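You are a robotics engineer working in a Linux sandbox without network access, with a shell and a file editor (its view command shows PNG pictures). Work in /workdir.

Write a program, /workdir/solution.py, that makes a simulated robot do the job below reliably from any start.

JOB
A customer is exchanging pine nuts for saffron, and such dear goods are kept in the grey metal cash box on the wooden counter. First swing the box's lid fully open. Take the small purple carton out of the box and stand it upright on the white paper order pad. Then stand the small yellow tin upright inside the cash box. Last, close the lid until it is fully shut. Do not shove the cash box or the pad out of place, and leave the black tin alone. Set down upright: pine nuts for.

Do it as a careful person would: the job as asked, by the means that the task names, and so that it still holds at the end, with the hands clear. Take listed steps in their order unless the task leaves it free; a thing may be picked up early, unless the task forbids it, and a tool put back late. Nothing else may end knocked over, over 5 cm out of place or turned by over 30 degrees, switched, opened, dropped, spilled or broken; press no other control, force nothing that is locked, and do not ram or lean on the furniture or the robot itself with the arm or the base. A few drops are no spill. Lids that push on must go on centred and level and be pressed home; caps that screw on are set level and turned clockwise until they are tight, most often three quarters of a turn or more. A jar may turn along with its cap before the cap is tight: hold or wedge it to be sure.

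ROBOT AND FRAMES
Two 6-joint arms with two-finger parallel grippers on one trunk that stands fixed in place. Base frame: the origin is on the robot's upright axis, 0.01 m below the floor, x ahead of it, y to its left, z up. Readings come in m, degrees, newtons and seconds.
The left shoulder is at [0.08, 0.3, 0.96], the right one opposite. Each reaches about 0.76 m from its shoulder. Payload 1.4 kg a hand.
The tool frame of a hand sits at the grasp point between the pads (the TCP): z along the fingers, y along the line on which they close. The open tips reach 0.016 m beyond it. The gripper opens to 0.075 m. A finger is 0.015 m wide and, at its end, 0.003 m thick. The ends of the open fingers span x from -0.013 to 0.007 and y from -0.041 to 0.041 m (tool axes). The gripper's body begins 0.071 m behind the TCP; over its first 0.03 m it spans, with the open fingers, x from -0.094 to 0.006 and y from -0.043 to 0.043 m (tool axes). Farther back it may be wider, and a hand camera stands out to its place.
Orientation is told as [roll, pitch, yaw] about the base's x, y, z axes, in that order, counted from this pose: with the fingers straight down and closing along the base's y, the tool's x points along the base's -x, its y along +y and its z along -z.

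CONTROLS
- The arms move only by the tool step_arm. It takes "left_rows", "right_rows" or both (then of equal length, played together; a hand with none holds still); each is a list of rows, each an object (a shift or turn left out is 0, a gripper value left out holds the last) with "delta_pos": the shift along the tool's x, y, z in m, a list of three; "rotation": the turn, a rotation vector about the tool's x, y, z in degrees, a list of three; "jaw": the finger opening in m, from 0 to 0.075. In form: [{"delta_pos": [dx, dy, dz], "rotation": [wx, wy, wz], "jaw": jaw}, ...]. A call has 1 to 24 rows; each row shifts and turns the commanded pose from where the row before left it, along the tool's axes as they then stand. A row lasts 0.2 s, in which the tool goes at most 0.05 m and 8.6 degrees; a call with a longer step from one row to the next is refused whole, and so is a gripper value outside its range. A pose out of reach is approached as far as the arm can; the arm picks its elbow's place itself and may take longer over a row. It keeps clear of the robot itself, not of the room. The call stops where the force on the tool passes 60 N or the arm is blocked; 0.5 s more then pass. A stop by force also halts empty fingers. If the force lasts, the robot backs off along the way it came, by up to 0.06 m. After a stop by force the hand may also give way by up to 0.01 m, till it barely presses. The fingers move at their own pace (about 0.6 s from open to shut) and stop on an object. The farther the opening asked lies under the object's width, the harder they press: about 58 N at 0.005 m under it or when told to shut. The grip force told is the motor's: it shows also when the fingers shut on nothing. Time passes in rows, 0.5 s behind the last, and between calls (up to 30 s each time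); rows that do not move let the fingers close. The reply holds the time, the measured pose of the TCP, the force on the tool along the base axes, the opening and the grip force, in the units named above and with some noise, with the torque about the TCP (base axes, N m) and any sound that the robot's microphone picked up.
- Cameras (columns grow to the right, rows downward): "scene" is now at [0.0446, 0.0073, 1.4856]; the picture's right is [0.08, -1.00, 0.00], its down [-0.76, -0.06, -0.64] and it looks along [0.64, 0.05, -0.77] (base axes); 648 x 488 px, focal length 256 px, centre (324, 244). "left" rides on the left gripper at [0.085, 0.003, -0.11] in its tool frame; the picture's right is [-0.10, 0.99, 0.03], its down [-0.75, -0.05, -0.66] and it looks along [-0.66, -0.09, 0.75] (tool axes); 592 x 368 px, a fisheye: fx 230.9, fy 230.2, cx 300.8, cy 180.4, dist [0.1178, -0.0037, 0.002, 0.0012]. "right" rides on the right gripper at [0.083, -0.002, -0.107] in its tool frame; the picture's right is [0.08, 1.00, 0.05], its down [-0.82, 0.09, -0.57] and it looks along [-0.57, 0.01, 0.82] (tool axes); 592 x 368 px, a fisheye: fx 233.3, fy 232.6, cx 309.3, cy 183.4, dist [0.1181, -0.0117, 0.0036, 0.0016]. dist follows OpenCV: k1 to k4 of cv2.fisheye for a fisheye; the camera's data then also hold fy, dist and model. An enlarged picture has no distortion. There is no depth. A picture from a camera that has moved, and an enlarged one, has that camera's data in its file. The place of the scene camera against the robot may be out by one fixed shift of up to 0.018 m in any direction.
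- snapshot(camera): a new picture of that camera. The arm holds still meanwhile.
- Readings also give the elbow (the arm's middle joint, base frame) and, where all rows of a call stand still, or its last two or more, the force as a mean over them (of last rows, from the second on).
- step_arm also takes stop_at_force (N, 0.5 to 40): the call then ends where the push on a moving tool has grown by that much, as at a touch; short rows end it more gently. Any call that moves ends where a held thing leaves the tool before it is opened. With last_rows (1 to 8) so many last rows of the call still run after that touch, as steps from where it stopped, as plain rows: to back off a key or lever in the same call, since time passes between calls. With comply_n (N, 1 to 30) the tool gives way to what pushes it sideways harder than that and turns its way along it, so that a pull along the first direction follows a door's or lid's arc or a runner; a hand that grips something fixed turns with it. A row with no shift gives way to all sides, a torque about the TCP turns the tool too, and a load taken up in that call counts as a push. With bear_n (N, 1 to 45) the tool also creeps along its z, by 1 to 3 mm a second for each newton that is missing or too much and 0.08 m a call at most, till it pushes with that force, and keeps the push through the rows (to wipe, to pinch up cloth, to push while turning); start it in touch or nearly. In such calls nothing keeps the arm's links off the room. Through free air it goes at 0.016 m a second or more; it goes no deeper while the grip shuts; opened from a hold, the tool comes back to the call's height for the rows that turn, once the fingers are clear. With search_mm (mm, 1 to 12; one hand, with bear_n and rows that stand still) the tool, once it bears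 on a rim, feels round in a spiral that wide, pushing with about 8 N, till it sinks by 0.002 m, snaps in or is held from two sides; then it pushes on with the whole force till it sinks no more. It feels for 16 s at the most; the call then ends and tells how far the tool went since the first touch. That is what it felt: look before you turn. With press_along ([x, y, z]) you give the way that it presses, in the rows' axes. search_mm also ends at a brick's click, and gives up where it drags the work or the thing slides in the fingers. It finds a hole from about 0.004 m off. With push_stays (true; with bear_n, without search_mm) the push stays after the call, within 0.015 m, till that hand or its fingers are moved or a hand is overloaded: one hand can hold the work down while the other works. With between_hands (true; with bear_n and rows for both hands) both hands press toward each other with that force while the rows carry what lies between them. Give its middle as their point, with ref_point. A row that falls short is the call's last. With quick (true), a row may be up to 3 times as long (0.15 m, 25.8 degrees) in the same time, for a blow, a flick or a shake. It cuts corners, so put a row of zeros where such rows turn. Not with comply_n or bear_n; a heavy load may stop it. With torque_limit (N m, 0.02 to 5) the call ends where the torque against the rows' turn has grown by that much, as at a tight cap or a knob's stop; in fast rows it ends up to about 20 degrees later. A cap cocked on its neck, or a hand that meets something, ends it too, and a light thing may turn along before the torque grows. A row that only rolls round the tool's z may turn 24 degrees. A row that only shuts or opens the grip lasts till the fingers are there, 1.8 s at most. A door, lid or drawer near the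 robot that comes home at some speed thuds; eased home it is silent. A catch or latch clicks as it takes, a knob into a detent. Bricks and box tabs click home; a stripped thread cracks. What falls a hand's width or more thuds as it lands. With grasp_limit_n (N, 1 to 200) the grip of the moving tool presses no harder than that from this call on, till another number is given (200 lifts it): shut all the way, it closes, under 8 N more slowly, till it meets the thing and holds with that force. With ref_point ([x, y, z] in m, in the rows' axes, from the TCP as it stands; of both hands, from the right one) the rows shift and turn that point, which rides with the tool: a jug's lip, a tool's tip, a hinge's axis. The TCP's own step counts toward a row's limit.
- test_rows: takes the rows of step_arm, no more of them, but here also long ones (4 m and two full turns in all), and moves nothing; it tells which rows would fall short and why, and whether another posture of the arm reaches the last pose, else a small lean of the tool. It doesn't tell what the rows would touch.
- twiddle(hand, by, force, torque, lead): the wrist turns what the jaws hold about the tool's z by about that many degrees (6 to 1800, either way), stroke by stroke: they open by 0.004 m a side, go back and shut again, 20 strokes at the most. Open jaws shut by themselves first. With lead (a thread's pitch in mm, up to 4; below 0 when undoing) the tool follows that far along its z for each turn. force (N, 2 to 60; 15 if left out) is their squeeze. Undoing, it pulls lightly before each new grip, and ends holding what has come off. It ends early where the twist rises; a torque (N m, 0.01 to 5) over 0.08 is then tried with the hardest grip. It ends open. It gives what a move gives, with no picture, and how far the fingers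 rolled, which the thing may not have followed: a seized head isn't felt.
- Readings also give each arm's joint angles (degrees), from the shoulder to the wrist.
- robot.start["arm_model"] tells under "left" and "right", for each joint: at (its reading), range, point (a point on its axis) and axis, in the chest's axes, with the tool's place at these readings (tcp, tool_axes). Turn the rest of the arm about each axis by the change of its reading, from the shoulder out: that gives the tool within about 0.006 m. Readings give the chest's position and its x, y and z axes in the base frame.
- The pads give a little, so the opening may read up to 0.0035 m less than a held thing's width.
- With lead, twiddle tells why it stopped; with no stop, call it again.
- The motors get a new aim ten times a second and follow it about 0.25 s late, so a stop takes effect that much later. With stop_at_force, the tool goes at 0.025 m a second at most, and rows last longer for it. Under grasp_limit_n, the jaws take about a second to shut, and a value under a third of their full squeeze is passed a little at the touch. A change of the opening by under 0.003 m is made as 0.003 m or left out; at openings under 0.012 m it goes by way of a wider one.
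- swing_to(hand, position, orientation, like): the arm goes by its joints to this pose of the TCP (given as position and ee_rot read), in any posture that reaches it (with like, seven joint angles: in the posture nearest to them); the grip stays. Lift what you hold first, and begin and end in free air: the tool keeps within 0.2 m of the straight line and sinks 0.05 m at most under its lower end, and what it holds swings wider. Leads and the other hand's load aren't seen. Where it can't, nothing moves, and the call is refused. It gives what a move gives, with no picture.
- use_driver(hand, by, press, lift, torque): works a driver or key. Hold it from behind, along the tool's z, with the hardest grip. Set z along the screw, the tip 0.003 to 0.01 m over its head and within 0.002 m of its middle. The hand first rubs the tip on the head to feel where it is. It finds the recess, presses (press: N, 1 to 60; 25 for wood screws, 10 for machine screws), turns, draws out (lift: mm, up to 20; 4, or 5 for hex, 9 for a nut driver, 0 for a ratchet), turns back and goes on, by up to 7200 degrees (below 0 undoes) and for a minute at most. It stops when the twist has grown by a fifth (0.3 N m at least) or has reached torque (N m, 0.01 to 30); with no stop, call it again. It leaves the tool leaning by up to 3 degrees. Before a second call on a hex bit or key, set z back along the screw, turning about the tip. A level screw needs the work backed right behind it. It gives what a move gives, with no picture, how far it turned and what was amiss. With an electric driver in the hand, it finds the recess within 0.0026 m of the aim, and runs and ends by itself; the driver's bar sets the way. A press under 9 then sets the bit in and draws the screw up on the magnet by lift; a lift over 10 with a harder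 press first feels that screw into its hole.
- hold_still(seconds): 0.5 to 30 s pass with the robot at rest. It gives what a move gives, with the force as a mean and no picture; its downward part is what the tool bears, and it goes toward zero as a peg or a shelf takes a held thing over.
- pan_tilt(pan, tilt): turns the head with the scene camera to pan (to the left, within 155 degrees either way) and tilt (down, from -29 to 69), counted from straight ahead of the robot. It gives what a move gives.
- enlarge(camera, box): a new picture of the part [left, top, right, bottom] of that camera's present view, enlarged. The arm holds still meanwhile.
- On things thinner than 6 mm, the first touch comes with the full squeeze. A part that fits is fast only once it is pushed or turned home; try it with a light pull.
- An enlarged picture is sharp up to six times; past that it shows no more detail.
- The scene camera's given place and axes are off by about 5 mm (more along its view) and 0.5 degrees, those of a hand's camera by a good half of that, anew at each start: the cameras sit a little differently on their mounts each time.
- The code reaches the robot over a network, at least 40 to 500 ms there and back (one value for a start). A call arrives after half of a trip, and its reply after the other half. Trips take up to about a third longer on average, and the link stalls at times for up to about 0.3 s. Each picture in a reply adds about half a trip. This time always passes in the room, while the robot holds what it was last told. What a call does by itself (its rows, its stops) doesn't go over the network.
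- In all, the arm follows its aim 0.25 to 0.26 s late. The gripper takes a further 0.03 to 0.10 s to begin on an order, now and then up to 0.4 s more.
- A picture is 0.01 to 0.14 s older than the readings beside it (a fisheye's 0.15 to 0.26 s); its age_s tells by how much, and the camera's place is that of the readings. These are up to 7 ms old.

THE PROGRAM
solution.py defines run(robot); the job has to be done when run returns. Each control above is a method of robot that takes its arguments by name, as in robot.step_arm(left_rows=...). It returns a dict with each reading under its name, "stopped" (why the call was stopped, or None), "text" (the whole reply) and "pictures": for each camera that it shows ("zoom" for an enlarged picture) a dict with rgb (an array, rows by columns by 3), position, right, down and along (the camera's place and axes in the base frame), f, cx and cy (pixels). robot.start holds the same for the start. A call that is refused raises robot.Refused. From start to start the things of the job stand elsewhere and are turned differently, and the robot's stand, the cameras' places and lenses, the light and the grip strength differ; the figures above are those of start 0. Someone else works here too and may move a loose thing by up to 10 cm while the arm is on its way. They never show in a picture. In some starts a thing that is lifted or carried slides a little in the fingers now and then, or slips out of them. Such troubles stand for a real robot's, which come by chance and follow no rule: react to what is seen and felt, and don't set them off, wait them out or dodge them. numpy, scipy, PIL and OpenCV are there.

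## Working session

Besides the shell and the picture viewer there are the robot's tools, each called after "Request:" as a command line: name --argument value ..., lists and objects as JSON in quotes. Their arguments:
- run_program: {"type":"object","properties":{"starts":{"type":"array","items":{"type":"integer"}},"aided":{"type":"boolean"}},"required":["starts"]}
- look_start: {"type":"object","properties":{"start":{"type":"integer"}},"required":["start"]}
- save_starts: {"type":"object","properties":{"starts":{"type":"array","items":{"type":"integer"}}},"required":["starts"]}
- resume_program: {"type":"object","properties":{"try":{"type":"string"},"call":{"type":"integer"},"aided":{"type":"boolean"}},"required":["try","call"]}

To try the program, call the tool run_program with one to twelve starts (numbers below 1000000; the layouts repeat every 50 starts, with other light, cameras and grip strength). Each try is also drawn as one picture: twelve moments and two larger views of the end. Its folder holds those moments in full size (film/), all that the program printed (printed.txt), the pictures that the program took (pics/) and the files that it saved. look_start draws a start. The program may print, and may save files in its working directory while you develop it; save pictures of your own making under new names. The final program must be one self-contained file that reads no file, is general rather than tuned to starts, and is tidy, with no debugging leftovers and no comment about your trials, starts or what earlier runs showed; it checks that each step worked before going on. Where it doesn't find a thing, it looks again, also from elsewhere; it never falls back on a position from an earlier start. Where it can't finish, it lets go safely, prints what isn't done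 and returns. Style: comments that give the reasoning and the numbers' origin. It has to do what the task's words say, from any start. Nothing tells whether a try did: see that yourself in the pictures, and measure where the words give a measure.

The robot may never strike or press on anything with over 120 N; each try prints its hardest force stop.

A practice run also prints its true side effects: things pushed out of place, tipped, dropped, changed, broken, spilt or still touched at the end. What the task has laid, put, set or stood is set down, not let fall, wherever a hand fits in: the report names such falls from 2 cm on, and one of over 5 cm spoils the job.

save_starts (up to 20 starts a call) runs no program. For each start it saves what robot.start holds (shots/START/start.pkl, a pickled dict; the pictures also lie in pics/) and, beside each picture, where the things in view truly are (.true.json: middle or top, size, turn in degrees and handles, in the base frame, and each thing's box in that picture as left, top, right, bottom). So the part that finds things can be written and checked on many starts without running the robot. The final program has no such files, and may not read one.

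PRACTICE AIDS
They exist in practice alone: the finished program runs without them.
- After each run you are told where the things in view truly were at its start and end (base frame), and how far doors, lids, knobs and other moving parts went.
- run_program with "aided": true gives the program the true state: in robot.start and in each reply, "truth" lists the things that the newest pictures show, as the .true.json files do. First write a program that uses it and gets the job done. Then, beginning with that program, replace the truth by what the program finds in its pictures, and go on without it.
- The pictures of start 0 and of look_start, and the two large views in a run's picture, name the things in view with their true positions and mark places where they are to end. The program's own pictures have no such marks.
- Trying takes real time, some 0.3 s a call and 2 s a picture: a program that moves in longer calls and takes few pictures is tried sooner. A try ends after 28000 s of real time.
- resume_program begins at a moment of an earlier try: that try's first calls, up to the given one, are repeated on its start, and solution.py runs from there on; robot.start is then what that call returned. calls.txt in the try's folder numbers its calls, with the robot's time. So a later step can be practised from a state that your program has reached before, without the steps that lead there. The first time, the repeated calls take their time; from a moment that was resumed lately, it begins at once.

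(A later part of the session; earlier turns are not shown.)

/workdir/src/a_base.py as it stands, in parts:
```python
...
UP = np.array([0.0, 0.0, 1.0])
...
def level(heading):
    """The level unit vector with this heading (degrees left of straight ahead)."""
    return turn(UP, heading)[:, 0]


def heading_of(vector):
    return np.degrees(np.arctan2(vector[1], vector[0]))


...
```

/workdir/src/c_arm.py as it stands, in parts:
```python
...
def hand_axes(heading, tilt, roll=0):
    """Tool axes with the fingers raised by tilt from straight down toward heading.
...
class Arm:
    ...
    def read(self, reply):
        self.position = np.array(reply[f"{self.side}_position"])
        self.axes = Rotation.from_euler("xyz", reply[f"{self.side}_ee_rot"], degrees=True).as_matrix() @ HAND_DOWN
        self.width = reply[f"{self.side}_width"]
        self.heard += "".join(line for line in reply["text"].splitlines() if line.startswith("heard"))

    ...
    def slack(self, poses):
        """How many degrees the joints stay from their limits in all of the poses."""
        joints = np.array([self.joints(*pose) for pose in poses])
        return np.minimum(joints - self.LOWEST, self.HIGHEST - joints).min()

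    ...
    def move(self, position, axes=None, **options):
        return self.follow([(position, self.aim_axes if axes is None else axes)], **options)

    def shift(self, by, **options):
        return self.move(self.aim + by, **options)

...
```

```bash
cd /workdir && ls . src dev && cat src/a_base.py src/b_see.py
```

```text
.:
dev
pics
runs
shots
solution.py
src
start0

dev:
build.sh
dbg.py
kin.py
lay.py
lib0.py
mk.py
mont.py
p1.py
p2.py
p3.py
p4.py
p5.py
p6.py
p7.py
p8.py
p9.py
see.py
t1.py
t10.py
t11.py
t2.py
t3.py
t4.py
t5.py
t6.py
t7.py
t8.py
t9.py
tab.py
v.py
w.py

src:
a_base.py
b_see.py
c_arm.py
d_job.py
import cv2
import numpy as np
from scipy.ndimage import gaussian_filter1d, map_coordinates
from scipy.optimize import least_squares
from scipy.spatial.transform import Rotation

UP = np.array([0.0, 0.0, 1.0])


class Failure(Exception):
    """A step that cannot be finished."""


# ---------------------------------------------------------------- geometry

def unit(vector):
    vector = np.asarray(vector, float)
    return vector / np.linalg.norm(vector)


def turn(axis, degrees):
    return Rotation.from_rotvec(unit(axis) * degrees, degrees=True).as_matrix()


def rotvec(matrix):
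    return Rotation.from_matrix(matrix).as_rotvec(degrees=True)


def from_rotvec(degrees):
    return Rotation.from_rotvec(degrees, degrees=True).as_matrix()


def level(heading):
    """The level unit vector with this heading (degrees left of straight ahead)."""
    return turn(UP, heading)[:, 0]


def heading_of(vector):
    return np.degrees(np.arctan2(vector[1], vector[0]))


def wrap(degrees, period=360):
    return (degrees + period / 2) % period - period / 2


def ramp(values, zero, one):
    return np.clip((values - zero) / (one - zero), 0, 1)


# ---------------------------------------------------------------- pictures

def densest(samples, start, width):
    """The densest spot of a cloud of samples near start (mean shift)."""
    spot = np.array(start, float)
    for factor in (3, 2, 2, 1, 1, 1, 1):
        weight = np.exp(-0.5 * (((samples - spot) / (factor * width)) ** 2).sum(1)) + 1e-30
        spot = weight @ samples / weight.sum()
    return spot


class View:
    """A picture with its camera and with colours that the light does not change.

    red = ln(R/G) and yellow = ln(G/B) are counted from the picture's commonest
    tint, which is the grey of wall, box and robot. On that scale the wood lies
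    near (0.24, 0.30), the tin's label near (0.16, 0.6) and the carton near
    (0.43, -0.4).
    """

    def __init__(self, picture, whole=None):
        self.picture = picture
        self.eye = np.array(picture["position"], float)
        self.axes = np.column_stack([picture[name] for name in ("right", "down", "along")])
        # The offset of 6 grey levels keeps the grain of dark parts from looking coloured.
        log = np.log(cv2.GaussianBlur(picture["rgb"].astype(np.float32), (0, 0), 0.7) + 6)
        tint = log[..., :2] - log[..., 1:]
        self.grey = whole.grey if whole else densest(tint[::3, ::3][log[::3, ::3, 1] > 3], (0, 0), 0.04)
        self.red, self.yellow = np.moveaxis(tint - self.grey, 2, 0)
        self.wood = ramp(np.minimum(self.red / 0.24, self.yellow / 0.30), 0.15, 0.75)
        self.light = log.mean(2)
        wooden = self.light[self.wood > 0.9]
        self.light -= np.percentile(wooden if wooden.size else self.light, 60)

    def pixels(self, points):
        camera = self.picture
        x, y, z = np.moveaxis((points - self.eye) @ self.axes, -1, 0)
        if camera.get("model") == "fisheye":
            radius = np.hypot(x, y) + 1e-12
            angle = np.arctan2(radius, z)
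            scale = angle * np.polyval([*camera["dist"][::-1], 1], angle ** 2) / radius
        else:
            scale = 1 / np.maximum(z, 1e-3)
        return camera["cx"] + camera["f"] * x * scale, camera["cy"] + camera.get("fy", camera["f"]) * y * scale

    def sample(self, image, points, outside=0.0):
        columns, rows = self.pixels(points)
        return map_coordinates(image, [rows, columns], order=1, cval=outside)


class Screen:
    """The plane through a point that faces an eye; outlines are compared on it, in metres."""

    def __init__(self, eye, point):
        self.eye, self.point = eye, point
        self.distance = np.linalg.norm(point - eye)
        self.normal = unit(point - eye)
        across = unit(np.cross(self.normal, UP))
        self.axes = np.array([across, np.cross(across, self.normal)])

    def flat(self, points):
        rays = points - self.eye
        return rays @ self.axes.T * (self.distance / (rays @ self.normal))[..., None]

    def solid(self, flat):
        return self.point + flat @ self.axes

    def hull(self, points):
        flat = self.flat(points)
        return flat[cv2.convexHull(flat.astype(np.float32), returnPoints=False)[:, 0]]


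def along_outline(polygon, count):
    """Evenly spaced points on a counter-clockwise polygon, and the outward normals there."""
    sides = np.roll(polygon, -1, 0) - polygon
    lengths = np.linalg.norm(sides, axis=1) + 1e-12
    ends = np.cumsum(lengths)
    at = (np.arange(count) + 0.5) / count * ends[-1]
    side = np.searchsorted(ends, at)
    forward = sides[side] / lengths[side, None]
    points = polygon[side] + forward * (at - ends[side] + lengths[side])[:, None]
    return points, forward[:, ::-1] * [1, -1]


def beyond_outline(polygon, points):
    """Signed distance of points from a counter-clockwise polygon (outside is positive)."""
    sides = np.roll(polygon, -1, 0) - polygon
    offsets = points[:, None] - polygon
    share = np.clip((offsets * sides).sum(2) / ((sides ** 2).sum(1) + 1e-18), 0, 1)
    gaps = np.linalg.norm(offsets - share[..., None] * sides, axis=2)
    outward = np.sign(offsets[..., 0] * sides[:, 1] - offsets[..., 1] * sides[:, 0])
    return (gaps * outward)[np.arange(len(points)), gaps.argmin(1)]


def rounded_rectangle(half_x, half_y, radius, height):
    angles = np.radians([corner + step for corner in (0, 90, 180, 270) for step in (1, 30, 60, 89)])
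    cos, sin = np.cos(angles), np.sin(angles)
    return np.column_stack([np.sign(cos) * (half_x - radius) + radius * cos,
                            np.sign(sin) * (half_y - radius) + radius * sin,
                            np.full(len(angles), height)])


# ---------------------------------------------------------------- things

class Thing:
    """An upright thing: the middle of its foot, its heading and its size against the usual one.

    A kind of thing gives its shape and its colour. The usual sizes only start
    the fit; place, heading and size all come from the pictures.
    """

    headings = (0,)
    least_score = 0.4

    def __init__(self, foot, heading=0.0, scale=1.0):
        self.foot, self.heading, self.scale = np.array(foot, float), heading, scale

    def moved(self, shift):
        return type(self)(self.foot + shift, self.heading, self.scale)

    def at(self, local):
        """A point of the usual-size shape in the base frame."""
        return self.foot + self.scale * np.asarray(local) @ turn(UP, self.heading).T

    @property
    def height(self):
        return self.size[2] * self.scale

    @property
    def middle(self):
        return self.foot + UP * self.height / 2

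    def corners(self):
        x, y, z = self.size
        return self.at([(i * x / 2, j * y / 2, k * z) for i in (-1, 1) for j in (-1, 1) for k in (0, 1)])

    def outline(self, screen):
        return screen.hull(self.corners())

    def best_shift(self, view, image, directions, reach):
        """Slide the outline along two directions to where it is fullest of the thing's colour."""
        screen = Screen(view.eye, self.middle)
        rim, normals = along_outline(self.outline(screen), 36)
        step = min(self.size[:2]) / 12
        centre = rim.mean(0)
        inside = screen.solid(np.vstack([rim - step * normals, (rim[::2] + centre) / 2]))
        outside = screen.solid(rim + 1.5 * step * normals)
        steps = np.arange(-(reach // step), reach // step + 1) * step
        shifts = np.stack(np.meshgrid(steps, steps), -1).reshape(-1, 2) @ directions
        scores = (view.sample(image, inside + shifts[:, None]).mean(1)
                  - view.sample(image, outside + shifts[:, None]).mean(1))
        return scores.max(), self.moved(shifts[scores.argmax()])

    def edges(self, view, image, reach):
        """Points in space on the rays where the thing's colour ends, near its outline."""
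        screen = Screen(view.eye, self.middle)
        rim, normals = along_outline(self.outline(screen), 120)
        offsets = np.linspace(-1.5, 1.5, 61) * reach
        lines = rim[:, None] + offsets[:, None] * normals[:, None]
        profiles = view.sample(image, screen.solid(lines), outside=np.nan)
        seen = ~np.isnan(profiles).any(1)
        profiles = gaussian_filter1d(np.nan_to_num(profiles), 0.7, axis=0, mode="wrap")
        fall = -gaussian_filter1d(profiles, 2.5, axis=1, order=1, mode="nearest")
        best = (fall * np.exp(-0.5 * (offsets / (1.5 * reach)) ** 2)).argmax(1)
        before = np.arange(len(offsets)) < best[:, None]
        drop = (profiles * before).max(1) - np.where(before, 1, profiles).min(1)
        return screen.solid(lines[np.arange(len(rim)), best][seen & (drop > 0.45)])

    def fitted(self, view, image, freedom):
        """Fit the outline to the colour's edges.

        freedom is how far x, y, z, heading and scale may plausibly be off.
        Returns the fitted thing and the share of its outline that was seen.
        """
        start, freedom = np.array([*self.foot, self.heading, self.scale]), np.array(freedom)
        screen = Screen(view.eye, self.middle)
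        noise = max(0.0006, 0.5 * screen.distance / view.picture["f"])

        def varied(change):
            values = start + change * freedom
            return type(self)(values[:3], *values[3:])

        def misfit(change):
            gaps = beyond_outline(varied(change).outline(screen), edges) / noise
            # Stray edges count little (Cauchy), and neighbouring points err together (0.3).
            return np.r_[0.3 * np.sign(gaps) * np.sqrt(np.log1p((gaps / slack) ** 2)) * slack, change]

        change = np.zeros(5)
        for part in (1, 0.7, 0.4, 0.3):
            reach = max(part * min(self.size[:2]) / 6, 2.5 * noise)
            slack = max(1, reach / noise / 4)
            edges = screen.flat(varied(change).edges(view, image, reach))
            if len(edges) < 15:
                return self, 0.0
            change = least_squares(misfit, change, diff_step=1e-3, max_nfev=15).x
        gaps = beyond_outline(varied(change).outline(screen), edges)
        return varied(change), (abs(gaps) < 3 * noise).sum() / 120


class Box(Thing):
    """The shut cash box. Its own x runs from the lock to the hinge, its y to the left."""

    name = "cash box"
    size = (0.166, 0.254, 0.087)
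    headings = range(-45, 46, 5)

    def corners(self):
        x, y, z = self.size
        return self.at(np.vstack([rounded_rectangle(x / 2, y / 2, 0.008, 0.001),
                                  rounded_rectangle(x / 2, y / 2, 0.008, z - 0.010),
                                  rounded_rectangle(x / 2 - 0.009, y / 2 - 0.009, 0.008, z)]))

    @staticmethod
    def colour(view):
        return (1 - view.wood) * ramp(view.light, -0.55, -0.25)


class Pad(Thing):
    name = "order pad"
    size = (0.090, 0.127, 0.008)
    headings = range(-90, 90, 10)

    @staticmethod
    def colour(view):
        """White paper, or the red strip that binds it."""
        return np.maximum(ramp(view.light, 0.15, 0.65) * (1 - view.wood), ramp(view.red - view.yellow, 0.2, 0.5))


class Carton(Thing):
    name = "purple carton"
    size = (0.035, 0.066, 0.060)
    headings = range(-90, 90, 15)

    @staticmethod
    def colour(view):
        return ramp(np.minimum(view.red, -view.yellow), 0.05, 0.25) * ramp(view.red, 0.95, 0.75)


class Tin(Thing):
    name = "yellow tin"
    size = (0.046, 0.046, 0.0595)

    @staticmethod
    def colour(view):
        return ramp(view.yellow - 1.25 * np.maximum(view.red, 0.1), 0.1, 0.35)

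    def outline(self, screen):
        """The near side of the label; the metal top and rims have no colour of their own."""
        radius, towards = self.size[0] * self.scale / 2, screen.eye - self.foot
        spread = np.arccos(min(radius / np.hypot(*towards[:2]), 0.9))
        angles = np.arctan2(towards[1], towards[0]) + np.linspace(-spread, spread, 15)
        arc = self.foot + radius * np.column_stack([np.cos(angles), np.sin(angles), 0 * angles])
        return screen.flat(np.vstack([arc + 0.07 * self.height * UP, arc[::-1] + 0.93 * self.height * UP]))


class Lock(Thing):
    """The brass disc in the middle of the box's front wall, just under the lid's lip."""

    size = (0.020, 0.020, 0.020)

    @staticmethod
    def colour(view):
        return ramp(view.red + view.yellow, 0.12, 0.4)

    def corners(self):
        radius = self.size[2] / 2
        return self.at(rounded_rectangle(radius, radius, radius, 0)[:, ::-1] + [0, 0, radius])


def search(view, kind, spots, reach):
    """The best match for a kind of thing that stands within reach of one of the spots, or None."""
    image = kind.colour(view)
    score, thing = max((kind(spot, heading).best_shift(view, image, np.eye(3)[:2], reach)
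                        for spot in spots for heading in kind.headings), key=lambda match: match[0])
    search.score = score
    return thing if score > kind.least_score else None
```

```bash
cd /workdir && cat src/c_arm.py src/d_job.py dev/dbg.py dev/build.sh
```

```text
# ---------------------------------------------------------------- arms

OPEN = 0.075                # widest opening of the jaws
TIP = 0.016                 # the fingertips lie this far beyond the TCP
HAND_DOWN = np.diag([-1.0, 1.0, -1.0])


def hand_axes(heading, tilt, roll=0):
    """Tool axes with the fingers raised by tilt from straight down toward heading.

    With no roll the jaws close level and the camera hangs under the hand; with
    a roll of 90 degrees either way one finger lies above the other.
    """
    return turn(UP, heading) @ turn([0, 1, 0], -tilt) @ HAND_DOWN @ turn(UP, roll)


class Arm:
    """One arm: its kinematics, the pose it was told (aim) and the pose it reads."""

    # Lengths and joint ranges as robot.start["arm_model"] gives them. The elbow
    # is straight at 13.75 degrees and is kept 8 degrees short of that.
    SHOULDER, UPPER, FORE, WRIST, KINK = 0.02, 0.264, 0.2522, 0.074, 13.75
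    TOOL = np.array([0.044, 0.0, 0.1663])
    LOWEST = np.array([-100, -60, 22, -88, -88, -118])
    HIGHEST = np.array([100, 100, 175, 88, 88, 118])
    # N m per radian: the motors' torque against the joints' lag behind the aim.
    STIFFNESS = np.array([80, 80, 80, 10, 10, 10])

    def __init__(self, robot, side):
        self.robot, self.side = robot, side
        self.outward = 1 if side == "left" else -1
        self.base = np.array([0.06, 0.3 * self.outward, 0.96])
        self.heard = ""
        self.read(robot.start)
        self.aim, self.aim_axes = self.position, self.axes

    def read(self, reply):
        self.position = np.array(reply[f"{self.side}_position"])
        self.axes = Rotation.from_euler("xyz", reply[f"{self.side}_ee_rot"], degrees=True).as_matrix() @ HAND_DOWN
        self.width = reply[f"{self.side}_width"]
        self.heard += "".join(line for line in reply["text"].splitlines() if line.startswith("heard"))

    def joints(self, position, axes):
        """The joint angles for a pose of the TCP; out of reach, those of the straight arm."""
        wrist = position - axes @ self.TOOL - self.base
        out, across = level(heading_of(wrist)), level(heading_of(wrist) + 90)
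        thumb, fingers = axes[:, 0], axes[:, 2]
        link = unit(fingers - (fingers @ across) * across)
        square = np.cross(across, link)
        far, high = (wrist - self.WRIST * link) @ out - self.SHOULDER, wrist[2] - self.WRIST * link[2]
        bend = np.arccos(np.clip((far ** 2 + high ** 2 - self.UPPER ** 2 - self.FORE ** 2)
                                 / (2 * self.UPPER * self.FORE), -1, 1))
        shoulder = heading_of((high, far)) - heading_of((self.UPPER + self.FORE * np.cos(bend),
                                                         self.FORE * np.sin(bend)))
        elbow = np.degrees(bend) + self.KINK
        return np.array([heading_of(wrist), shoulder, elbow,
                         heading_of((link[2], link @ out)) % 360 - shoulder - elbow,
                         np.degrees(np.arcsin(fingers @ across)),
                         heading_of((square @ thumb, np.cross(square, thumb) @ fingers))])

    def pose(self, joints):
        """The pose of the TCP at these joint angles."""
        out, across = level(joints[0]), level(joints[0] + 90)
        upper, fore, link = (turn(across, angle) @ UP for angle in np.cumsum(joints[1:4]) - [0, self.KINK, 0])
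        square = np.cross(across, link)
        fingers = turn(square, -joints[4]) @ link
        thumb = turn(fingers, joints[5]) @ square
        axes = np.column_stack([thumb, np.cross(fingers, thumb), fingers])
        wrist = self.base + self.SHOULDER * out + self.UPPER * upper + self.FORE * fore + self.WRIST * link
        return wrist + axes @ self.TOOL, axes

    def slack(self, poses):
        """How many degrees the joints stay from their limits in all of the poses."""
        joints = np.array([self.joints(*pose) for pose in poses])
        return np.minimum(joints - self.LOWEST, self.HIGHEST - joints).min()

    def pushing(self, position, axes, force):
        """The aim at which the soft joints exert a force while the hand stays in this pose."""
        joints = self.joints(position, axes)
        levers = np.array([self.pose(joints + step)[0] - self.pose(joints)[0] for step in 0.01 * np.eye(6)])
        return self.pose(joints + np.degrees(levers @ force / np.radians(0.01) / self.STIFFNESS))

    def follow(self, poses, step=0.03, jaw=None, **options):
        """Lead the aim through the poses, step metres a row. False if the robot stopped the move."""
        rows, longest_turn = [], 25.5 if options.get("quick") else 8
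        for position, axes in poses:
            start, start_axes = self.aim, self.aim_axes
            whole_turn = rotvec(start_axes.T @ axes)
            count = int(max(np.linalg.norm(position - start) / step, np.linalg.norm(whole_turn) / longest_turn)) + 1
            for done in range(count):
                now = start_axes @ from_rotvec(whole_turn * done / count)
                rows.append({"delta_pos": ((position - start) @ now / count).tolist(),
                             "rotation": (whole_turn / count).tolist(),
                             **({} if jaw is None else {"jaw": float(jaw)})})
            self.aim, self.aim_axes = position, axes
        for first in range(0, len(rows), 24):
            reply = self.robot.step_arm(**{f"{self.side}_rows": rows[first:first + 24]}, **options)
            self.read(reply)
            if reply["stopped"]:
                self.aim, self.aim_axes = self.position, self.axes
                return False
        return True

    def move(self, position, axes=None, **options):
        return self.follow([(position, self.aim_axes if axes is None else axes)], **options)

    def shift(self, by, **options):
        return self.move(self.aim + by, **options)

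    def set_jaws(self, opening, **options):
        return self.move(self.aim, jaw=opening, **options)

    def settle(self, position, tolerance=0.002, along=np.eye(3)):
        """Work off the joints' friction until the hand reads the position."""
        for _ in range(5):
            miss = along.T @ along @ (position - self.position)
            if np.linalg.norm(miss) < tolerance or not self.shift(np.clip(miss, -0.006, 0.006), step=0.004):
                break

    def feel(self, direction, limit, step):
        """Creep on until the hand stays behind its aim; True if it met something within limit.

        The force reading drowns in the joints' friction, but the position is
        steady to 0.1 mm. The move before must have gone the same way, so that
        the friction is already taken up.
        """
        least = (self.aim - self.position) @ direction
        for _ in range(round(limit / step)):
            self.shift(step * direction)
            lag = (self.aim - self.position) @ direction
            if lag - least > 1.2 * step:
                return True
            least = min(least, lag)
        return False

    def travel(self, position, axes, **options):
        """Go to a pose through free air, by the joints, never lower than the lower end."""
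        start, end = self.joints(self.aim, self.aim_axes), self.joints(position, axes)
        floor = min(self.aim[2], position[2])
        poses = [self.pose(joints) for joints in np.linspace(start, end, int(abs(end - start).max() / 6) + 2)[1:]]
        done = self.follow([(np.maximum(point, [-9, -9, floor]), turned) for point, turned in poses], **options)
        # Friction accounts for 1 cm at most. Beyond that the robot has cut the move short and
        # taken the pose it reached as its aim.
        if np.linalg.norm(self.aim - self.position) > 0.02:
            self.aim, self.aim_axes = self.position, self.axes
            return False
        return done

    def park(self):
        """Rise clear of the counter and swing out of the head camera's sight."""
        position = self.base + [0.22, 0.13 * self.outward, 0.16]
        if self.aim[2] < position[2] - 0.06:
            back = -0.02 * level(heading_of(self.aim - self.base))
            self.shift(back + (position[2] - 0.04 - self.aim[2]) * UP)
        self.travel(position, hand_axes(30 * self.outward, 30), step=0.045)

    def look(self):
        # A hand camera's picture is up to 0.26 s older than its pose: let the arm come to rest.
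        self.read(self.robot.hold_still(seconds=0.5))
        return View(self.robot.snapshot(camera=self.side)["pictures"][self.side])


# ---------------------------------------------------------------- the job

COUNTER = 0.90
HINGE = (0.0855, 0, 0.055)
LOCK = (-0.083, 0, 0.040)
RIM = 0.168


class Lid:
    """Where a hand must be to carry the lid of a box on its lower finger."""

    def __init__(self, box, arm, heading, roll, side=0.0):
        self.box, self.arm, self.heading, self.roll, self.side = box, arm, heading, roll, side

    def directions(self, angle):
        """Along the lid away from the hinge, and the way in which it opens."""
        swing = turn(level(self.box.heading + 90), angle)
        return swing @ -level(self.box.heading), swing @ UP

    def rim(self, angle):
        return self.box.at(np.add(HINGE, (0, self.side, 0))) + RIM * self.box.scale * self.directions(angle)[0]

    def hand(self, point, tilt, opening=OPEN, depth=0.0):
        """The pose that has the lower pad at the point, depth short of the fingertip."""
        axes = hand_axes(self.heading, tilt, self.roll)
        return point + (depth - TIP) * axes[:, 2] + opening / 2 * axes[:, 1] * np.sign(axes[2, 1]), axes

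    def bearing(self, angle, pose, inward=0.0):
        outward, opening = self.directions(angle)
        return self.arm.pushing(*pose, 2.3 * np.cos(np.radians(angle + 15)) * opening - inward * outward)


class Job:
    def __init__(self, robot):
        self.robot = robot
        self.left, self.right = Arm(robot, "left"), Arm(robot, "right")

    def overview(self):
        return View(self.robot.snapshot(camera="scene")["pictures"]["scene"])

    def close_up(self, view, point, width):
        rows, columns = view.light.shape
        half = np.array([1, rows / columns]) * view.picture["f"] * width / 2 / np.linalg.norm(point - view.eye)
        middle = np.clip(view.pixels(point), half, [columns, rows] - half)
        box = [int(edge) for edge in (*(middle - half), *(middle + half))]
        return View(self.robot.enlarge(camera="scene", box=box)["pictures"]["zoom"], view)

    def find(self, kind, view):
        spots = [(x, y, COUNTER) for x in np.arange(0.33, 0.8, 0.12) for y in np.arange(-0.5, 0.3, 0.12)]
        thing = search(view, kind, spots, 0.06)
        near = self.close_up(view, thing.middle, max(kind.size) + 0.25)
        thing, share = thing.fitted(near, kind.colour(near), (0.02, 0.02, 1e-5, 10, 0.04))
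        note(kind.name, near, thing, share)
        return thing

    def sight_lock(self, box):
        view = self.left.look()
        lock = Lock(box.at(LOCK) - 0.01 * box.scale * UP, box.heading, box.scale)
        score, seen = lock.best_shift(view, Lock.colour(view), np.array([level(box.heading + 90), UP]), 0.05)
        note("lock", view, seen, score)
        return box.moved(seen.foot - lock.foot)

    def open_lid(self, box):
        arm, ahead = self.left, level(box.heading)

        def arc(lid, angles):
            return [lid.bearing(angle, lid.hand(lid.rim(angle), np.interp(angle, (15, 70), (75, 95))), 1.5)
                    for angle in angles]

        def ease(lid):
            poses = arc(lid, (0, 20, 40, 60, 75)) + [lid.hand(lid.rim(0) - 0.04 * ahead - 0.035 * UP, 75)]
            return min(arm.slack(poses), 25) - 0.6 * abs(lid.heading - box.heading)

        lid = max((Lid(box, arm, box.heading + skew, roll) for skew in (0, -10, -20) for roll in (-90, 90)), key=ease)
        say("lid plan", lid.heading - box.heading, lid.roll, ease(lid))
        arm.travel(*lid.hand(lid.rim(0) - 0.045 * ahead + 0.07 * UP, 75), jaw=OPEN)
        arm.move(*lid.hand(lid.rim(0) - 0.045 * ahead + 0.01 * UP, 75))
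        lid.box = self.sight_lock(lid.box)
        start, axes = lid.hand(lid.rim(0) - 0.035 * UP, 75)
        arm.move(start - 0.04 * ahead)
        arm.move(start - 0.022 * ahead, step=0.005)
        touched = arm.feel(ahead, 0.05, 0.002)
        lid.box = lid.box.moved((arm.position - start) @ ahead * ahead)
        say("touched", touched, (arm.position - start) * 1000)
        lid.box = self.sight_lock(lid.box)
        top = (arm.aim + 0.149 * unit(UP + 0.04 * ahead), axes)
        arm.follow([top] + arc(lid, [17]), step=0.15, quick=True)
        say("flick", (arm.position - arm.aim) * 1000)
        note("flick", arm.look(), None, 0)
        for angles in ((22, 26, 30), (35, 40, 45), (50, 55, 60), (65, 70), (75,), (80,), (85,), (90,), (95, 100)):
            if arm.slack(arc(lid, angles)) < 0:
                break
            arm.follow(arc(lid, angles), step=0.01)
            say("arc", angles[-1], (arm.position - arm.aim) * 1000, arm.heard)
        arm.shift(-0.08 * ahead)
        arm.park()
        return lid.box

    def close_lid(self, box):
        arm = self.left

        def tilt(angle):
            return np.interp(angle, (0, 30, 65, 105), (80, 85, 105, 88))

        def pinched(lid, angles):
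            return [lid.hand(lid.rim(angle), tilt(angle), 0, 0.017) for angle in angles]

        def carried(lid, angles):
            return [lid.bearing(angle, lid.hand(lid.rim(angle), tilt(angle), OPEN, 0.022)) for angle in angles]

        def ease(lid):
            low = lid.hand(lid.rim(0), tilt(0), OPEN, -0.03)
            poses = pinched(lid, (105, 65)) + carried(lid, (60, 30, 5)) + [low]
            return min(arm.slack(poses), 15) - 0.4 * abs(lid.heading - box.heading)

        lid = max((Lid(box, arm, box.heading + skew, roll, 0.07) for skew in (0, -10, -20, -30) for roll in (-90, 90)),
                  key=ease)
        say("close plan", lid.heading - box.heading, lid.roll, ease(lid))
        position, axes = pinched(lid, [105])[0]
        arm.travel(position - 0.07 * axes[:, 2], axes, jaw=0.06)
        arm.move(position, step=0.01)
        arm.settle(position)
        note("pinch", arm.look(), None, 0)
        arm.set_jaws(0, grasp_limit_n=10)
        say("pinched", arm.width)
        for angles in ((100, 95, 90), (85, 80, 75), (70, 65, 60)):
            arm.follow(pinched(lid, angles), step=0.008)
            say("pull", angles[-1], (arm.position - arm.aim) * 1000, arm.width)
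        for opening in (0.02, 0.045, OPEN):
            arm.move(*lid.hand(lid.rim(60), tilt(60), opening, 0.022), jaw=opening, step=0.008)
            say("opening", opening)
        note("carry", arm.look(), None, 0)
        arm.heard = ""
        for angles in ((55, 50, 45), (40, 35, 30), (25, 20, 15), (10, 5, 3)):
            arm.follow(carried(lid, angles), step=0.01)
            say("lower", angles[-1], (arm.position - arm.aim) * 1000, arm.heard)
        note("low", arm.look(), None, 0)
        arm.move(*lid.hand(lid.rim(3), tilt(0), OPEN, -0.03), step=0.004)
        say("out", arm.heard)
        arm.park()

    def do(self):
        self.right.park()
        self.left.park()
        self.robot.pan_tilt(pan=-8, tilt=50)
        view = self.overview()
        note("all", view, None, 0)
        box, pad, tin = (self.find(kind, view) for kind in (Box, Pad, Tin))
        felt = self.open_lid(box)
        view = self.overview()
        note("open", self.close_up(view, box.middle + 0.05 * UP, 0.5), box, 0)
        self.find(Carton, view)
        self.close_lid(felt)


def run(robot):
    Job(robot).do()


import pickle as _pk, traceback as _tb
np.set_printoptions(precision=3, suppress=True, linewidth=200)
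_OUT, _T, _N, _LOG = [], {}, [0], []
def _state():
    l, b = _T.get('cash box lid'), _T.get('cash box')
    if not l or not b: return ''
    _T.setdefault('_b0', b); d = (np.array(b['centre']) - _T['_b0']['centre']) * 1000
    s = f"lid {l['now']} box {d[0]:.0f},{d[1]:.0f} y{b['yaw'] - _T['_b0']['yaw']:.0f} t{b['tilt']}"
    for n in ('saffron carton', 'pine nut tin'):
        if n in _T:
            t = _T[n]; k = (t['centre'], t['tilt'], t['yaw'])
            if _T.get('_' + n) != k: s += f" {n.split()[-1]} {t['centre']} t{t['tilt']} y{t['yaw']:.0f}"
            _T['_' + n] = k
    return s
def say(*a):
    _LOG.append(f'#{_N[0]} ' + ' '.join(str(np.round(x, 3 if abs(x).max() < 2 else 1)) if isinstance(x, np.ndarray) else f'{x:.4g}' if isinstance(x, float) else str(x) for x in a) + ' || ' + _state())
def note(tag, view, thing, score):
    _OUT.append(dict(tag=tag, picture=view.picture, grey=view.grey, n=_N[0], truth=dict(_T), thing=thing and (type(thing).__name__, thing.foot, thing.heading, thing.scale)))
    if thing: say('see', tag, thing.foot, float(thing.heading), float(thing.scale), 'score', float(score))
class _Wrap:
    def __init__(s, robot): s.robot, s.start, s.Refused = robot, robot.start, robot.Refused; s.take(robot.start)
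    def take(s, r): _T.update({t['name']: t for t in r.get('truth', []) if 'centre' in t})
    def __getattr__(s, name):
        def f(**kw):
            r = getattr(s.robot, name)(**kw); _N[0] += 1; s.take(r)
            h = [l for l in r['text'].splitlines() if l.startswith('heard')]
            if r.get('stopped') or h: say('!!', r.get('stopped'), h)
            return r
        return f
_run = run
def run(robot):
    try: _run(_Wrap(robot))
    except Exception: _tb.print_exc(); _LOG.append(_tb.format_exc())
    finally:
        say('end'); _pk.dump(_OUT, open('out.pkl', 'wb')); open('log.txt', 'w').write('\n'.join(_LOG) + '\n')
cd /workdir; cat src/[a-z]_*.py dev/dbg.py > solution.py; python -c "import ast;ast.parse(open('solution.py').read())"
```

```bash
cd /workdir && cat dev/w.py dev/see.py dev/lay.py dev/t10.py; ls runs | tail -30
```

```text
from see import *
import see
o=pickle.load(open(f'runs/{sys.argv[1]}/out.pkl','rb')); cols=int(sys.argv[2]); I=[int(a) for a in sys.argv[3:]] or range(len(o)); ims=[]
for i in I:
    e=o[i]; v=View(e['picture']); t=e['thing'] and getattr(see,e['thing'][0])(*e['thing'][1:])
    im=draw(v,[t]); ims.append(im[::-1,::-1].copy() if v.eye[2]<1.4 else im)
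w=min(592,1700//cols); mont(ims,'pics/m.png',cols,(w,int(w*0.68)),[f"{i} {o[i]['tag']}" for i in I])
import sys,pickle,json; sys.path.insert(0,'/workdir/dev')
from lay import layout
from mont import mont
exec(open('/workdir/src/a_base.py').read()+open('/workdir/src/b_see.py').read())
np.set_printoptions(precision=2,suppress=True,linewidth=220)
def true_things(T):
    o={}
    for n,K,d in(('cash box',Box,90),('order pad',Pad,90),('pine nut tin',Tin,0),('pepper tin',BlackTin,0),('saffron carton',Carton,90)):
        if n in T:
            t=T[n]; o[K]=K([*t['centre'][:2],t['foot_top_z'][0]],wrap(t['yaw']+d,180),sum(t['size'])/sum(K.size) if K is not Box else t['size'][0]/0.254)
    return o
def draw(view,things,im=None,col=(0,255,0),k=1,pts=None):
    if im is None: im=cv2.resize((255*(view.picture['rgb'][:,:,::-1]/255.)**0.75).astype(np.uint8),None,fx=k,fy=k,interpolation=cv2.INTER_CUBIC)
    for t in things:
        if t is None: continue
        s=Screen(view.eye,t.middle); P=s.solid(along_outline(t.outline(s),200)[0]); uv=(np.array(view.pixels(P)).T+0.5)*k-0.5
        cv2.polylines(im,[np.int32(np.clip(uv,-9999,9999)*16)],True,col,1,cv2.LINE_AA,4)
    if pts is not None:
        for p in (np.array(view.pixels(pts)).T+0.5)*k-0.5: cv2.circle(im,tuple(np.int32(p*16)),16,(0,0,255),-1,cv2.LINE_AA,4)
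    return im
import sys; sys.path.insert(0,'/workdir/dev')
from lib0 import *
import json
Z=np.array([0,0,1.])
def layout(s):
    T={}
    for c in ['left','right','scene']:
        for t in json.load(open(f'/workdir/shots/{s}/pics/000_{c}.true.json'))['things']: T[t['name']]=t
    lid=T['cash box lid']; H=np.array(lid['pivot']); u=H-lid['handles'][0]; u[2]=0; D=np.linalg.norm(u); u=unit(u)
    return dict(T=T,H=H,u=u,v=np.cross(Z,u),k=D/0.176,az=np.degrees(np.arctan2(u[1],u[0])),zt=T['order pad']['foot_top_z'][0],pad=np.array(T['order pad']['centre']),tin=np.array(T['pine nut tin']['centre']),pep=np.array(T['pepper tin']['centre']))
from see import *
import time
spots=[(x,y,0.9) for x in np.arange(0.33,0.8,0.12) for y in np.arange(-0.5,0.3,0.12)]
for s in range(int(sys.argv[1]),50,2):
    v=View(pickle.load(open(f'shots/{s}/start.pkl','rb'))['pictures']['scene']); TT=true_things(layout(s)['T']); line=f'{s:2d}'; t0=time.time(); off=None
    for K in(Box,Pad,Tin,BlackTin):
        K.least_score=0
        t=search(v,K,spots,0.06); sc=search.score; t,share=t.fitted(v,K.colour(v),(0.02,0.02,1e-5,10,0.04)); d=(t.foot-TT[K].foot)[:2]*1000
        if off is None: off=d; e=d
        else: e=d-off
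        line+=f' | {sc:.2f} {share:.2f} {e[0]:4.0f} {e[1]:4.0f}'+(f' {wrap(t.heading-TT[K].heading,180):4.1f}' if len(K.headings)>1 else '')+f' {t.scale/TT[K].scale:.2f}'
    print(line,f'{time.time()-t0:.0f}s')
002_start1
005_start0
005_start47
006_start0
007_start0
008_start0
008_start3
009_start5
009_start6
010_start6
011_start0
012_start0
013_start0
014_start0
015_start0
016_start0
017_start0
018_start0
019_start0
020_start0
021_start0
021_start2
021_start3
021_start5
022_start14
022_start3
```

```bash
cd /workdir && python - <<'E'
import re
s=open('src/c_arm.py').read()
s=s.replace("""            back = -0.02 * level(heading_of(self.aim - self.base))
            self.shift(back + (position[2] - 0.04 - self.aim[2]) * UP)
""","""            heading = heading_of(self.aim - self.base)
            risen = self.aim - 0.02 * level(heading) + (position[2] - 0.04 - self.aim[2]) * UP
            # High up the wrist cannot keep the fingers pointing down.
            self.move(risen, self.aim_axes if self.slack([(risen, self.aim_axes)]) > 0 else hand_axes(heading, 30))
""")
open('src/c_arm.py','w').write(s)
s=open('dev/see.py').read()
s=s.replace("('pepper tin',BlackTin,0),","")
open('dev/see.py','w').write(s)
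E
sh dev/build.sh; ls start0/pics; cat dev/mont.py
```

```text
000_left.json
000_left.png
000_right.json
000_right.png
000_scene.json
000_scene.png
import sys,cv2,numpy as np
def mont(ims,out,cols,size=None,labels=None):
    ims=[cv2.imread(i) if isinstance(i,str) else i for i in ims]
    if size is None: size=(ims[0].shape[1],ims[0].shape[0])
    L=[]
    for k,i in enumerate(ims):
        s=min(size[0]/i.shape[1],size[1]/i.shape[0])
        j=cv2.resize(i,(int(i.shape[1]*s),int(i.shape[0]*s)),interpolation=cv2.INTER_AREA if s<1 else cv2.INTER_CUBIC)
        c=np.zeros((size[1],size[0],3),np.uint8); c[:j.shape[0],:j.shape[1]]=j
        if labels: cv2.putText(c,str(labels[k]),(3,14),0,0.5,(0,255,255),1)
        L.append(c)
    while len(L)%cols: L.append(np.zeros_like(L[0]))
    cv2.imwrite(out,np.vstack([np.hstack(L[r:r+cols]) for r in range(0,len(L),cols)]))
if __name__=='__main__':
    out,cols,w,h=sys.argv[1:5]; f=sys.argv[5:]
    mont(f,out,int(cols),(int(w),int(h)),[x.split('/')[1][-8:]+' '+x.split('/')[-1][:-4] for x in f])
```

Request:
run_program --starts '[0,3]' --aided true

```text
start 0: the program ran to its end; ended at 47 s after 36 calls; force stops 0; side effects: none; picture: runs/023_start0/film.png
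truly, at the start (base frame, m): cash box lid middle [0.509, 0.063, 0.988], turned to -0.0 degrees (shut 0.0, open 105.0); saffron carton middle [0.491, 0.065, 0.944], turned 82.0 degrees; order pad middle [0.626, -0.152, 0.914], turned 174.0 degrees; pine nut tin middle [0.506, -0.137, 0.939], turned -167.0 degrees; pepper tin middle [0.435, -0.318, 0.939], turned 79.0 degrees; cash box middle [0.511, 0.063, 0.937], turned -98.0 degrees; cash register void key middle [0.656, -0.343, 1.078], slid to -0.0 (shut 0.0, open 0.004); cash register drawer release key middle [0.662, -0.395, 1.078], slid to -0.0 (shut 0.0, open 0.004); cash register drawer middle [0.683, -0.491, 0.944], slid to 0.0 (shut 0.0, open 0.24); cash register bag key middle [0.706, -0.337, 1.078], slid to -0.0 (shut 0.0, open 0.004)
truly, at the end (base frame, m): cash box lid middle [0.511, 0.062, 0.988], turned to -0.0 degrees (shut 0.0, open 105.0); saffron carton middle [0.493, 0.065, 0.944], turned 82.0 degrees; order pad middle [0.626, -0.152, 0.914], turned 174.0 degrees; pine nut tin middle [0.506, -0.137, 0.939], turned -167.0 degrees; pepper tin middle [0.435, -0.318, 0.939], turned 79.0 degrees; cash register drawer release key middle [0.662, -0.395, 1.078], slid to -0.0 (shut 0.0, open 0.004); cash register void key middle [0.656, -0.343, 1.078], slid to -0.0 (shut 0.0, open 0.004); cash register total key middle [0.675, -0.498, 1.078], slid to -0.0 (shut 0.0, open 0.004); cash register juice key middle [0.712, -0.388, 1.078], slid to -0.0 (shut 0.0, open 0.004); cash register bag key middle [0.706, -0.337, 1.078], slid to -0.0 (shut 0.0, open 0.004); cash register chestnuts key middle [0.718, -0.44, 1.078], slid to -0.0 (shut 0.0, open 0.004); cash register drawer middle [0.683, -0.491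, 0.944], slid to 0.0 (shut 0.0, open 0.24)
truly, parts that move: cash box lid turns from 0 (shut) to 105 (open) degrees: -0 at the start, -0 to -0 on the way, -0 at the end; cash register void key slides from 0 (shut) to 4 (open) mm: -0 at the start, -0 to -0 on the way, -0 at the end; cash register drawer release key slides from 0 (shut) to 4 (open) mm: -0 at the start, -0 to -0 on the way, -0 at the end; cash register drawer slides from 0 (shut) to 240 (open) mm: 0 at the start, 0 to 0 on the way, 0 at the end; cash register bag key slides from 0 (shut) to 4 (open) mm: -0 at the start, -0 to -0 on the way, -0 at the end; cash register juice key slides from 0 (shut) to 4 (open) mm: -0 at the start, -0 to -0 on the way, -0 at the end; cash register total key slides from 0 (shut) to 4 (open) mm: -0 at the start, -0 to -0 on the way, -0 at the end; cash register chestnuts key slides from 0 (shut) to 4 (open) mm: -0 at the start, -0 to -0 on the way, -0 at the end
Traceback (most recent call last):
  File "solution.py", line 682, in run
    try: _run(_Wrap(robot))
         ~~~~^^^^^^^^^^^^^^
  File "solution.py", line 648, in run
    Job(robot).do()
    ~~~~~~~~~~~~~^^
  File "solution.py", line 643, in do
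    self.find(Carton, view)
    ~~~~~~~~~^^^^^^^^^^^^^^
  File "solution.py", line 542, in find
    near = self.close_up(view, thing.middle, max(kind.size) + 0.25)
                               ^^^^^^^^^^^^
AttributeError: 'NoneType' object has no attribute 'middle'

start 3: the program ran to its end; ended at 59 s after 51 calls; force stops 0; side effects: none; picture: runs/023_start3/film.png
truly, at the start (base frame, m): cash box lid middle [0.505, 0.123, 0.969], turned to -0.0 degrees (shut 0.0, open 105.0); saffron carton middle [0.488, 0.122, 0.928], turned 91.0 degrees; order pad middle [0.597, -0.168, 0.899], turned -45.0 degrees; pine nut tin middle [0.432, -0.118, 0.924], turned 15.0 degrees; pepper tin middle [0.387, -0.269, 0.924], turned 87.0 degrees; cash box middle [0.507, 0.123, 0.921], turned -89.0 degrees; cash register drawer middle [0.627, -0.498, 0.93], slid to 0.0 (shut 0.0, open 0.24); cash register void key middle [0.615, -0.348, 1.064], slid to -0.0 (shut 0.0, open 0.004); cash register drawer release key middle [0.616, -0.4, 1.064], slid to -0.0 (shut 0.0, open 0.004); cash register total key middle [0.619, -0.504, 1.064], slid to -0.0 (shut 0.0, open 0.004); cash register bag key middle [0.665, -0.347, 1.064], slid to -0.0 (shut 0.0, open 0.004); cash register juice key middle [0.666, -0.399, 1.064], slid to -0.0 (shut 0.0, open 0.004); cash register chestnuts key middle [0.667, -0.451, 1.064], slid to -0.0 (shut 0.0, open 0.004); cash register parsley key middle [0.669, -0.502, 1.064], slid to -0.0 (shut 0.0, open 0.004)
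truly, at the end (base frame, m): cash box lid middle [0.504, 0.122, 0.969], turned to -0.0 degrees (shut 0.0, open 105.0); order pad middle [0.597, -0.168, 0.899], turned -45.0 degrees; pine nut tin middle [0.432, -0.118, 0.924], turned 15.0 degrees; pepper tin middle [0.387, -0.269, 0.924], turned 87.0 degrees; cash register drawer release key middle [0.616, -0.4, 1.064], slid to -0.0 (shut 0.0, open 0.004); cash register void key middle [0.615, -0.348, 1.064], slid to -0.0 (shut 0.0, open 0.004); cash register total key middle [0.619, -0.504, 1.064], slid to -0.0 (shut 0.0, open 0.004); cash register juice key middle [0.666, -0.399, 1.064], slid to -0.0 (shut 0.0, open 0.004); cash register chestnuts key middle [0.667, -0.451, 1.064], slid to -0.0 (shut 0.0, open 0.004); cash register bag key middle [0.665, -0.347, 1.064], slid to -0.0 (shut 0.0, open 0.004); cash register parsley key middle [0.669, -0.502, 1.064], slid to -0.0 (shut 0.0, open 0.004); cash register drawer middle [0.627, -0.498, 0.93], slid to 0.0 (shut 0.0, open 0.24); cash register wine key middle [0.716, -0.397, 1.064], slid to -0.0 (shut 0.0, open 0.004); cash register oil key middle [0.717, -0.449, 1.064], slid to -0.0 (shut 0.0, open 0.004)
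truly, parts that move: cash box lid turns from 0 (shut) to 105 (open) degrees: -0 at the start, -0 to -0 on the way, -0 at the end; cash register drawer slides from 0 (shut) to 240 (open) mm: 0 at the start, 0 to 0 on the way, 0 at the end; cash register void key slides from 0 (shut) to 4 (open) mm: -0 at the start, -0 to -0 on the way, -0 at the end; cash register drawer release key slides from 0 (shut) to 4 (open) mm: -0 at the start, -0 to -0 on the way, -0 at the end; cash register total key slides from 0 (shut) to 4 (open) mm: -0 at the start, -0 to -0 on the way, -0 at the end; cash register bag key slides from 0 (shut) to 4 (open) mm: -0 at the start, -0 to -0 on the way, -0 at the end; cash register juice key slides from 0 (shut) to 4 (open) mm: -0 at the start, -0 to -0 on the way, -0 at the end; cash register chestnuts key slides from 0 (shut) to 4 (open) mm: -0 at the start, -0 to -0 on the way, -0 at the end
Traceback (most recent call last):
  File "solution.py", line 682, in run
    try: _run(_Wrap(robot))
         ~~~~^^^^^^^^^^^^^^
  File "solution.py", line 648, in run
    Job(robot).do()
    ~~~~~~~~~~~~~^^
  File "solution.py", line 643, in do
    self.find(Carton, view)
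    ~~~~~~~~~^^^^^^^^^^^^^^
  File "solution.py", line 542, in find
    near = self.close_up(view, thing.middle, max(kind.size) + 0.25)
                               ^^^^^^^^^^^^
AttributeError: 'NoneType' object has no attribute 'middle'
```

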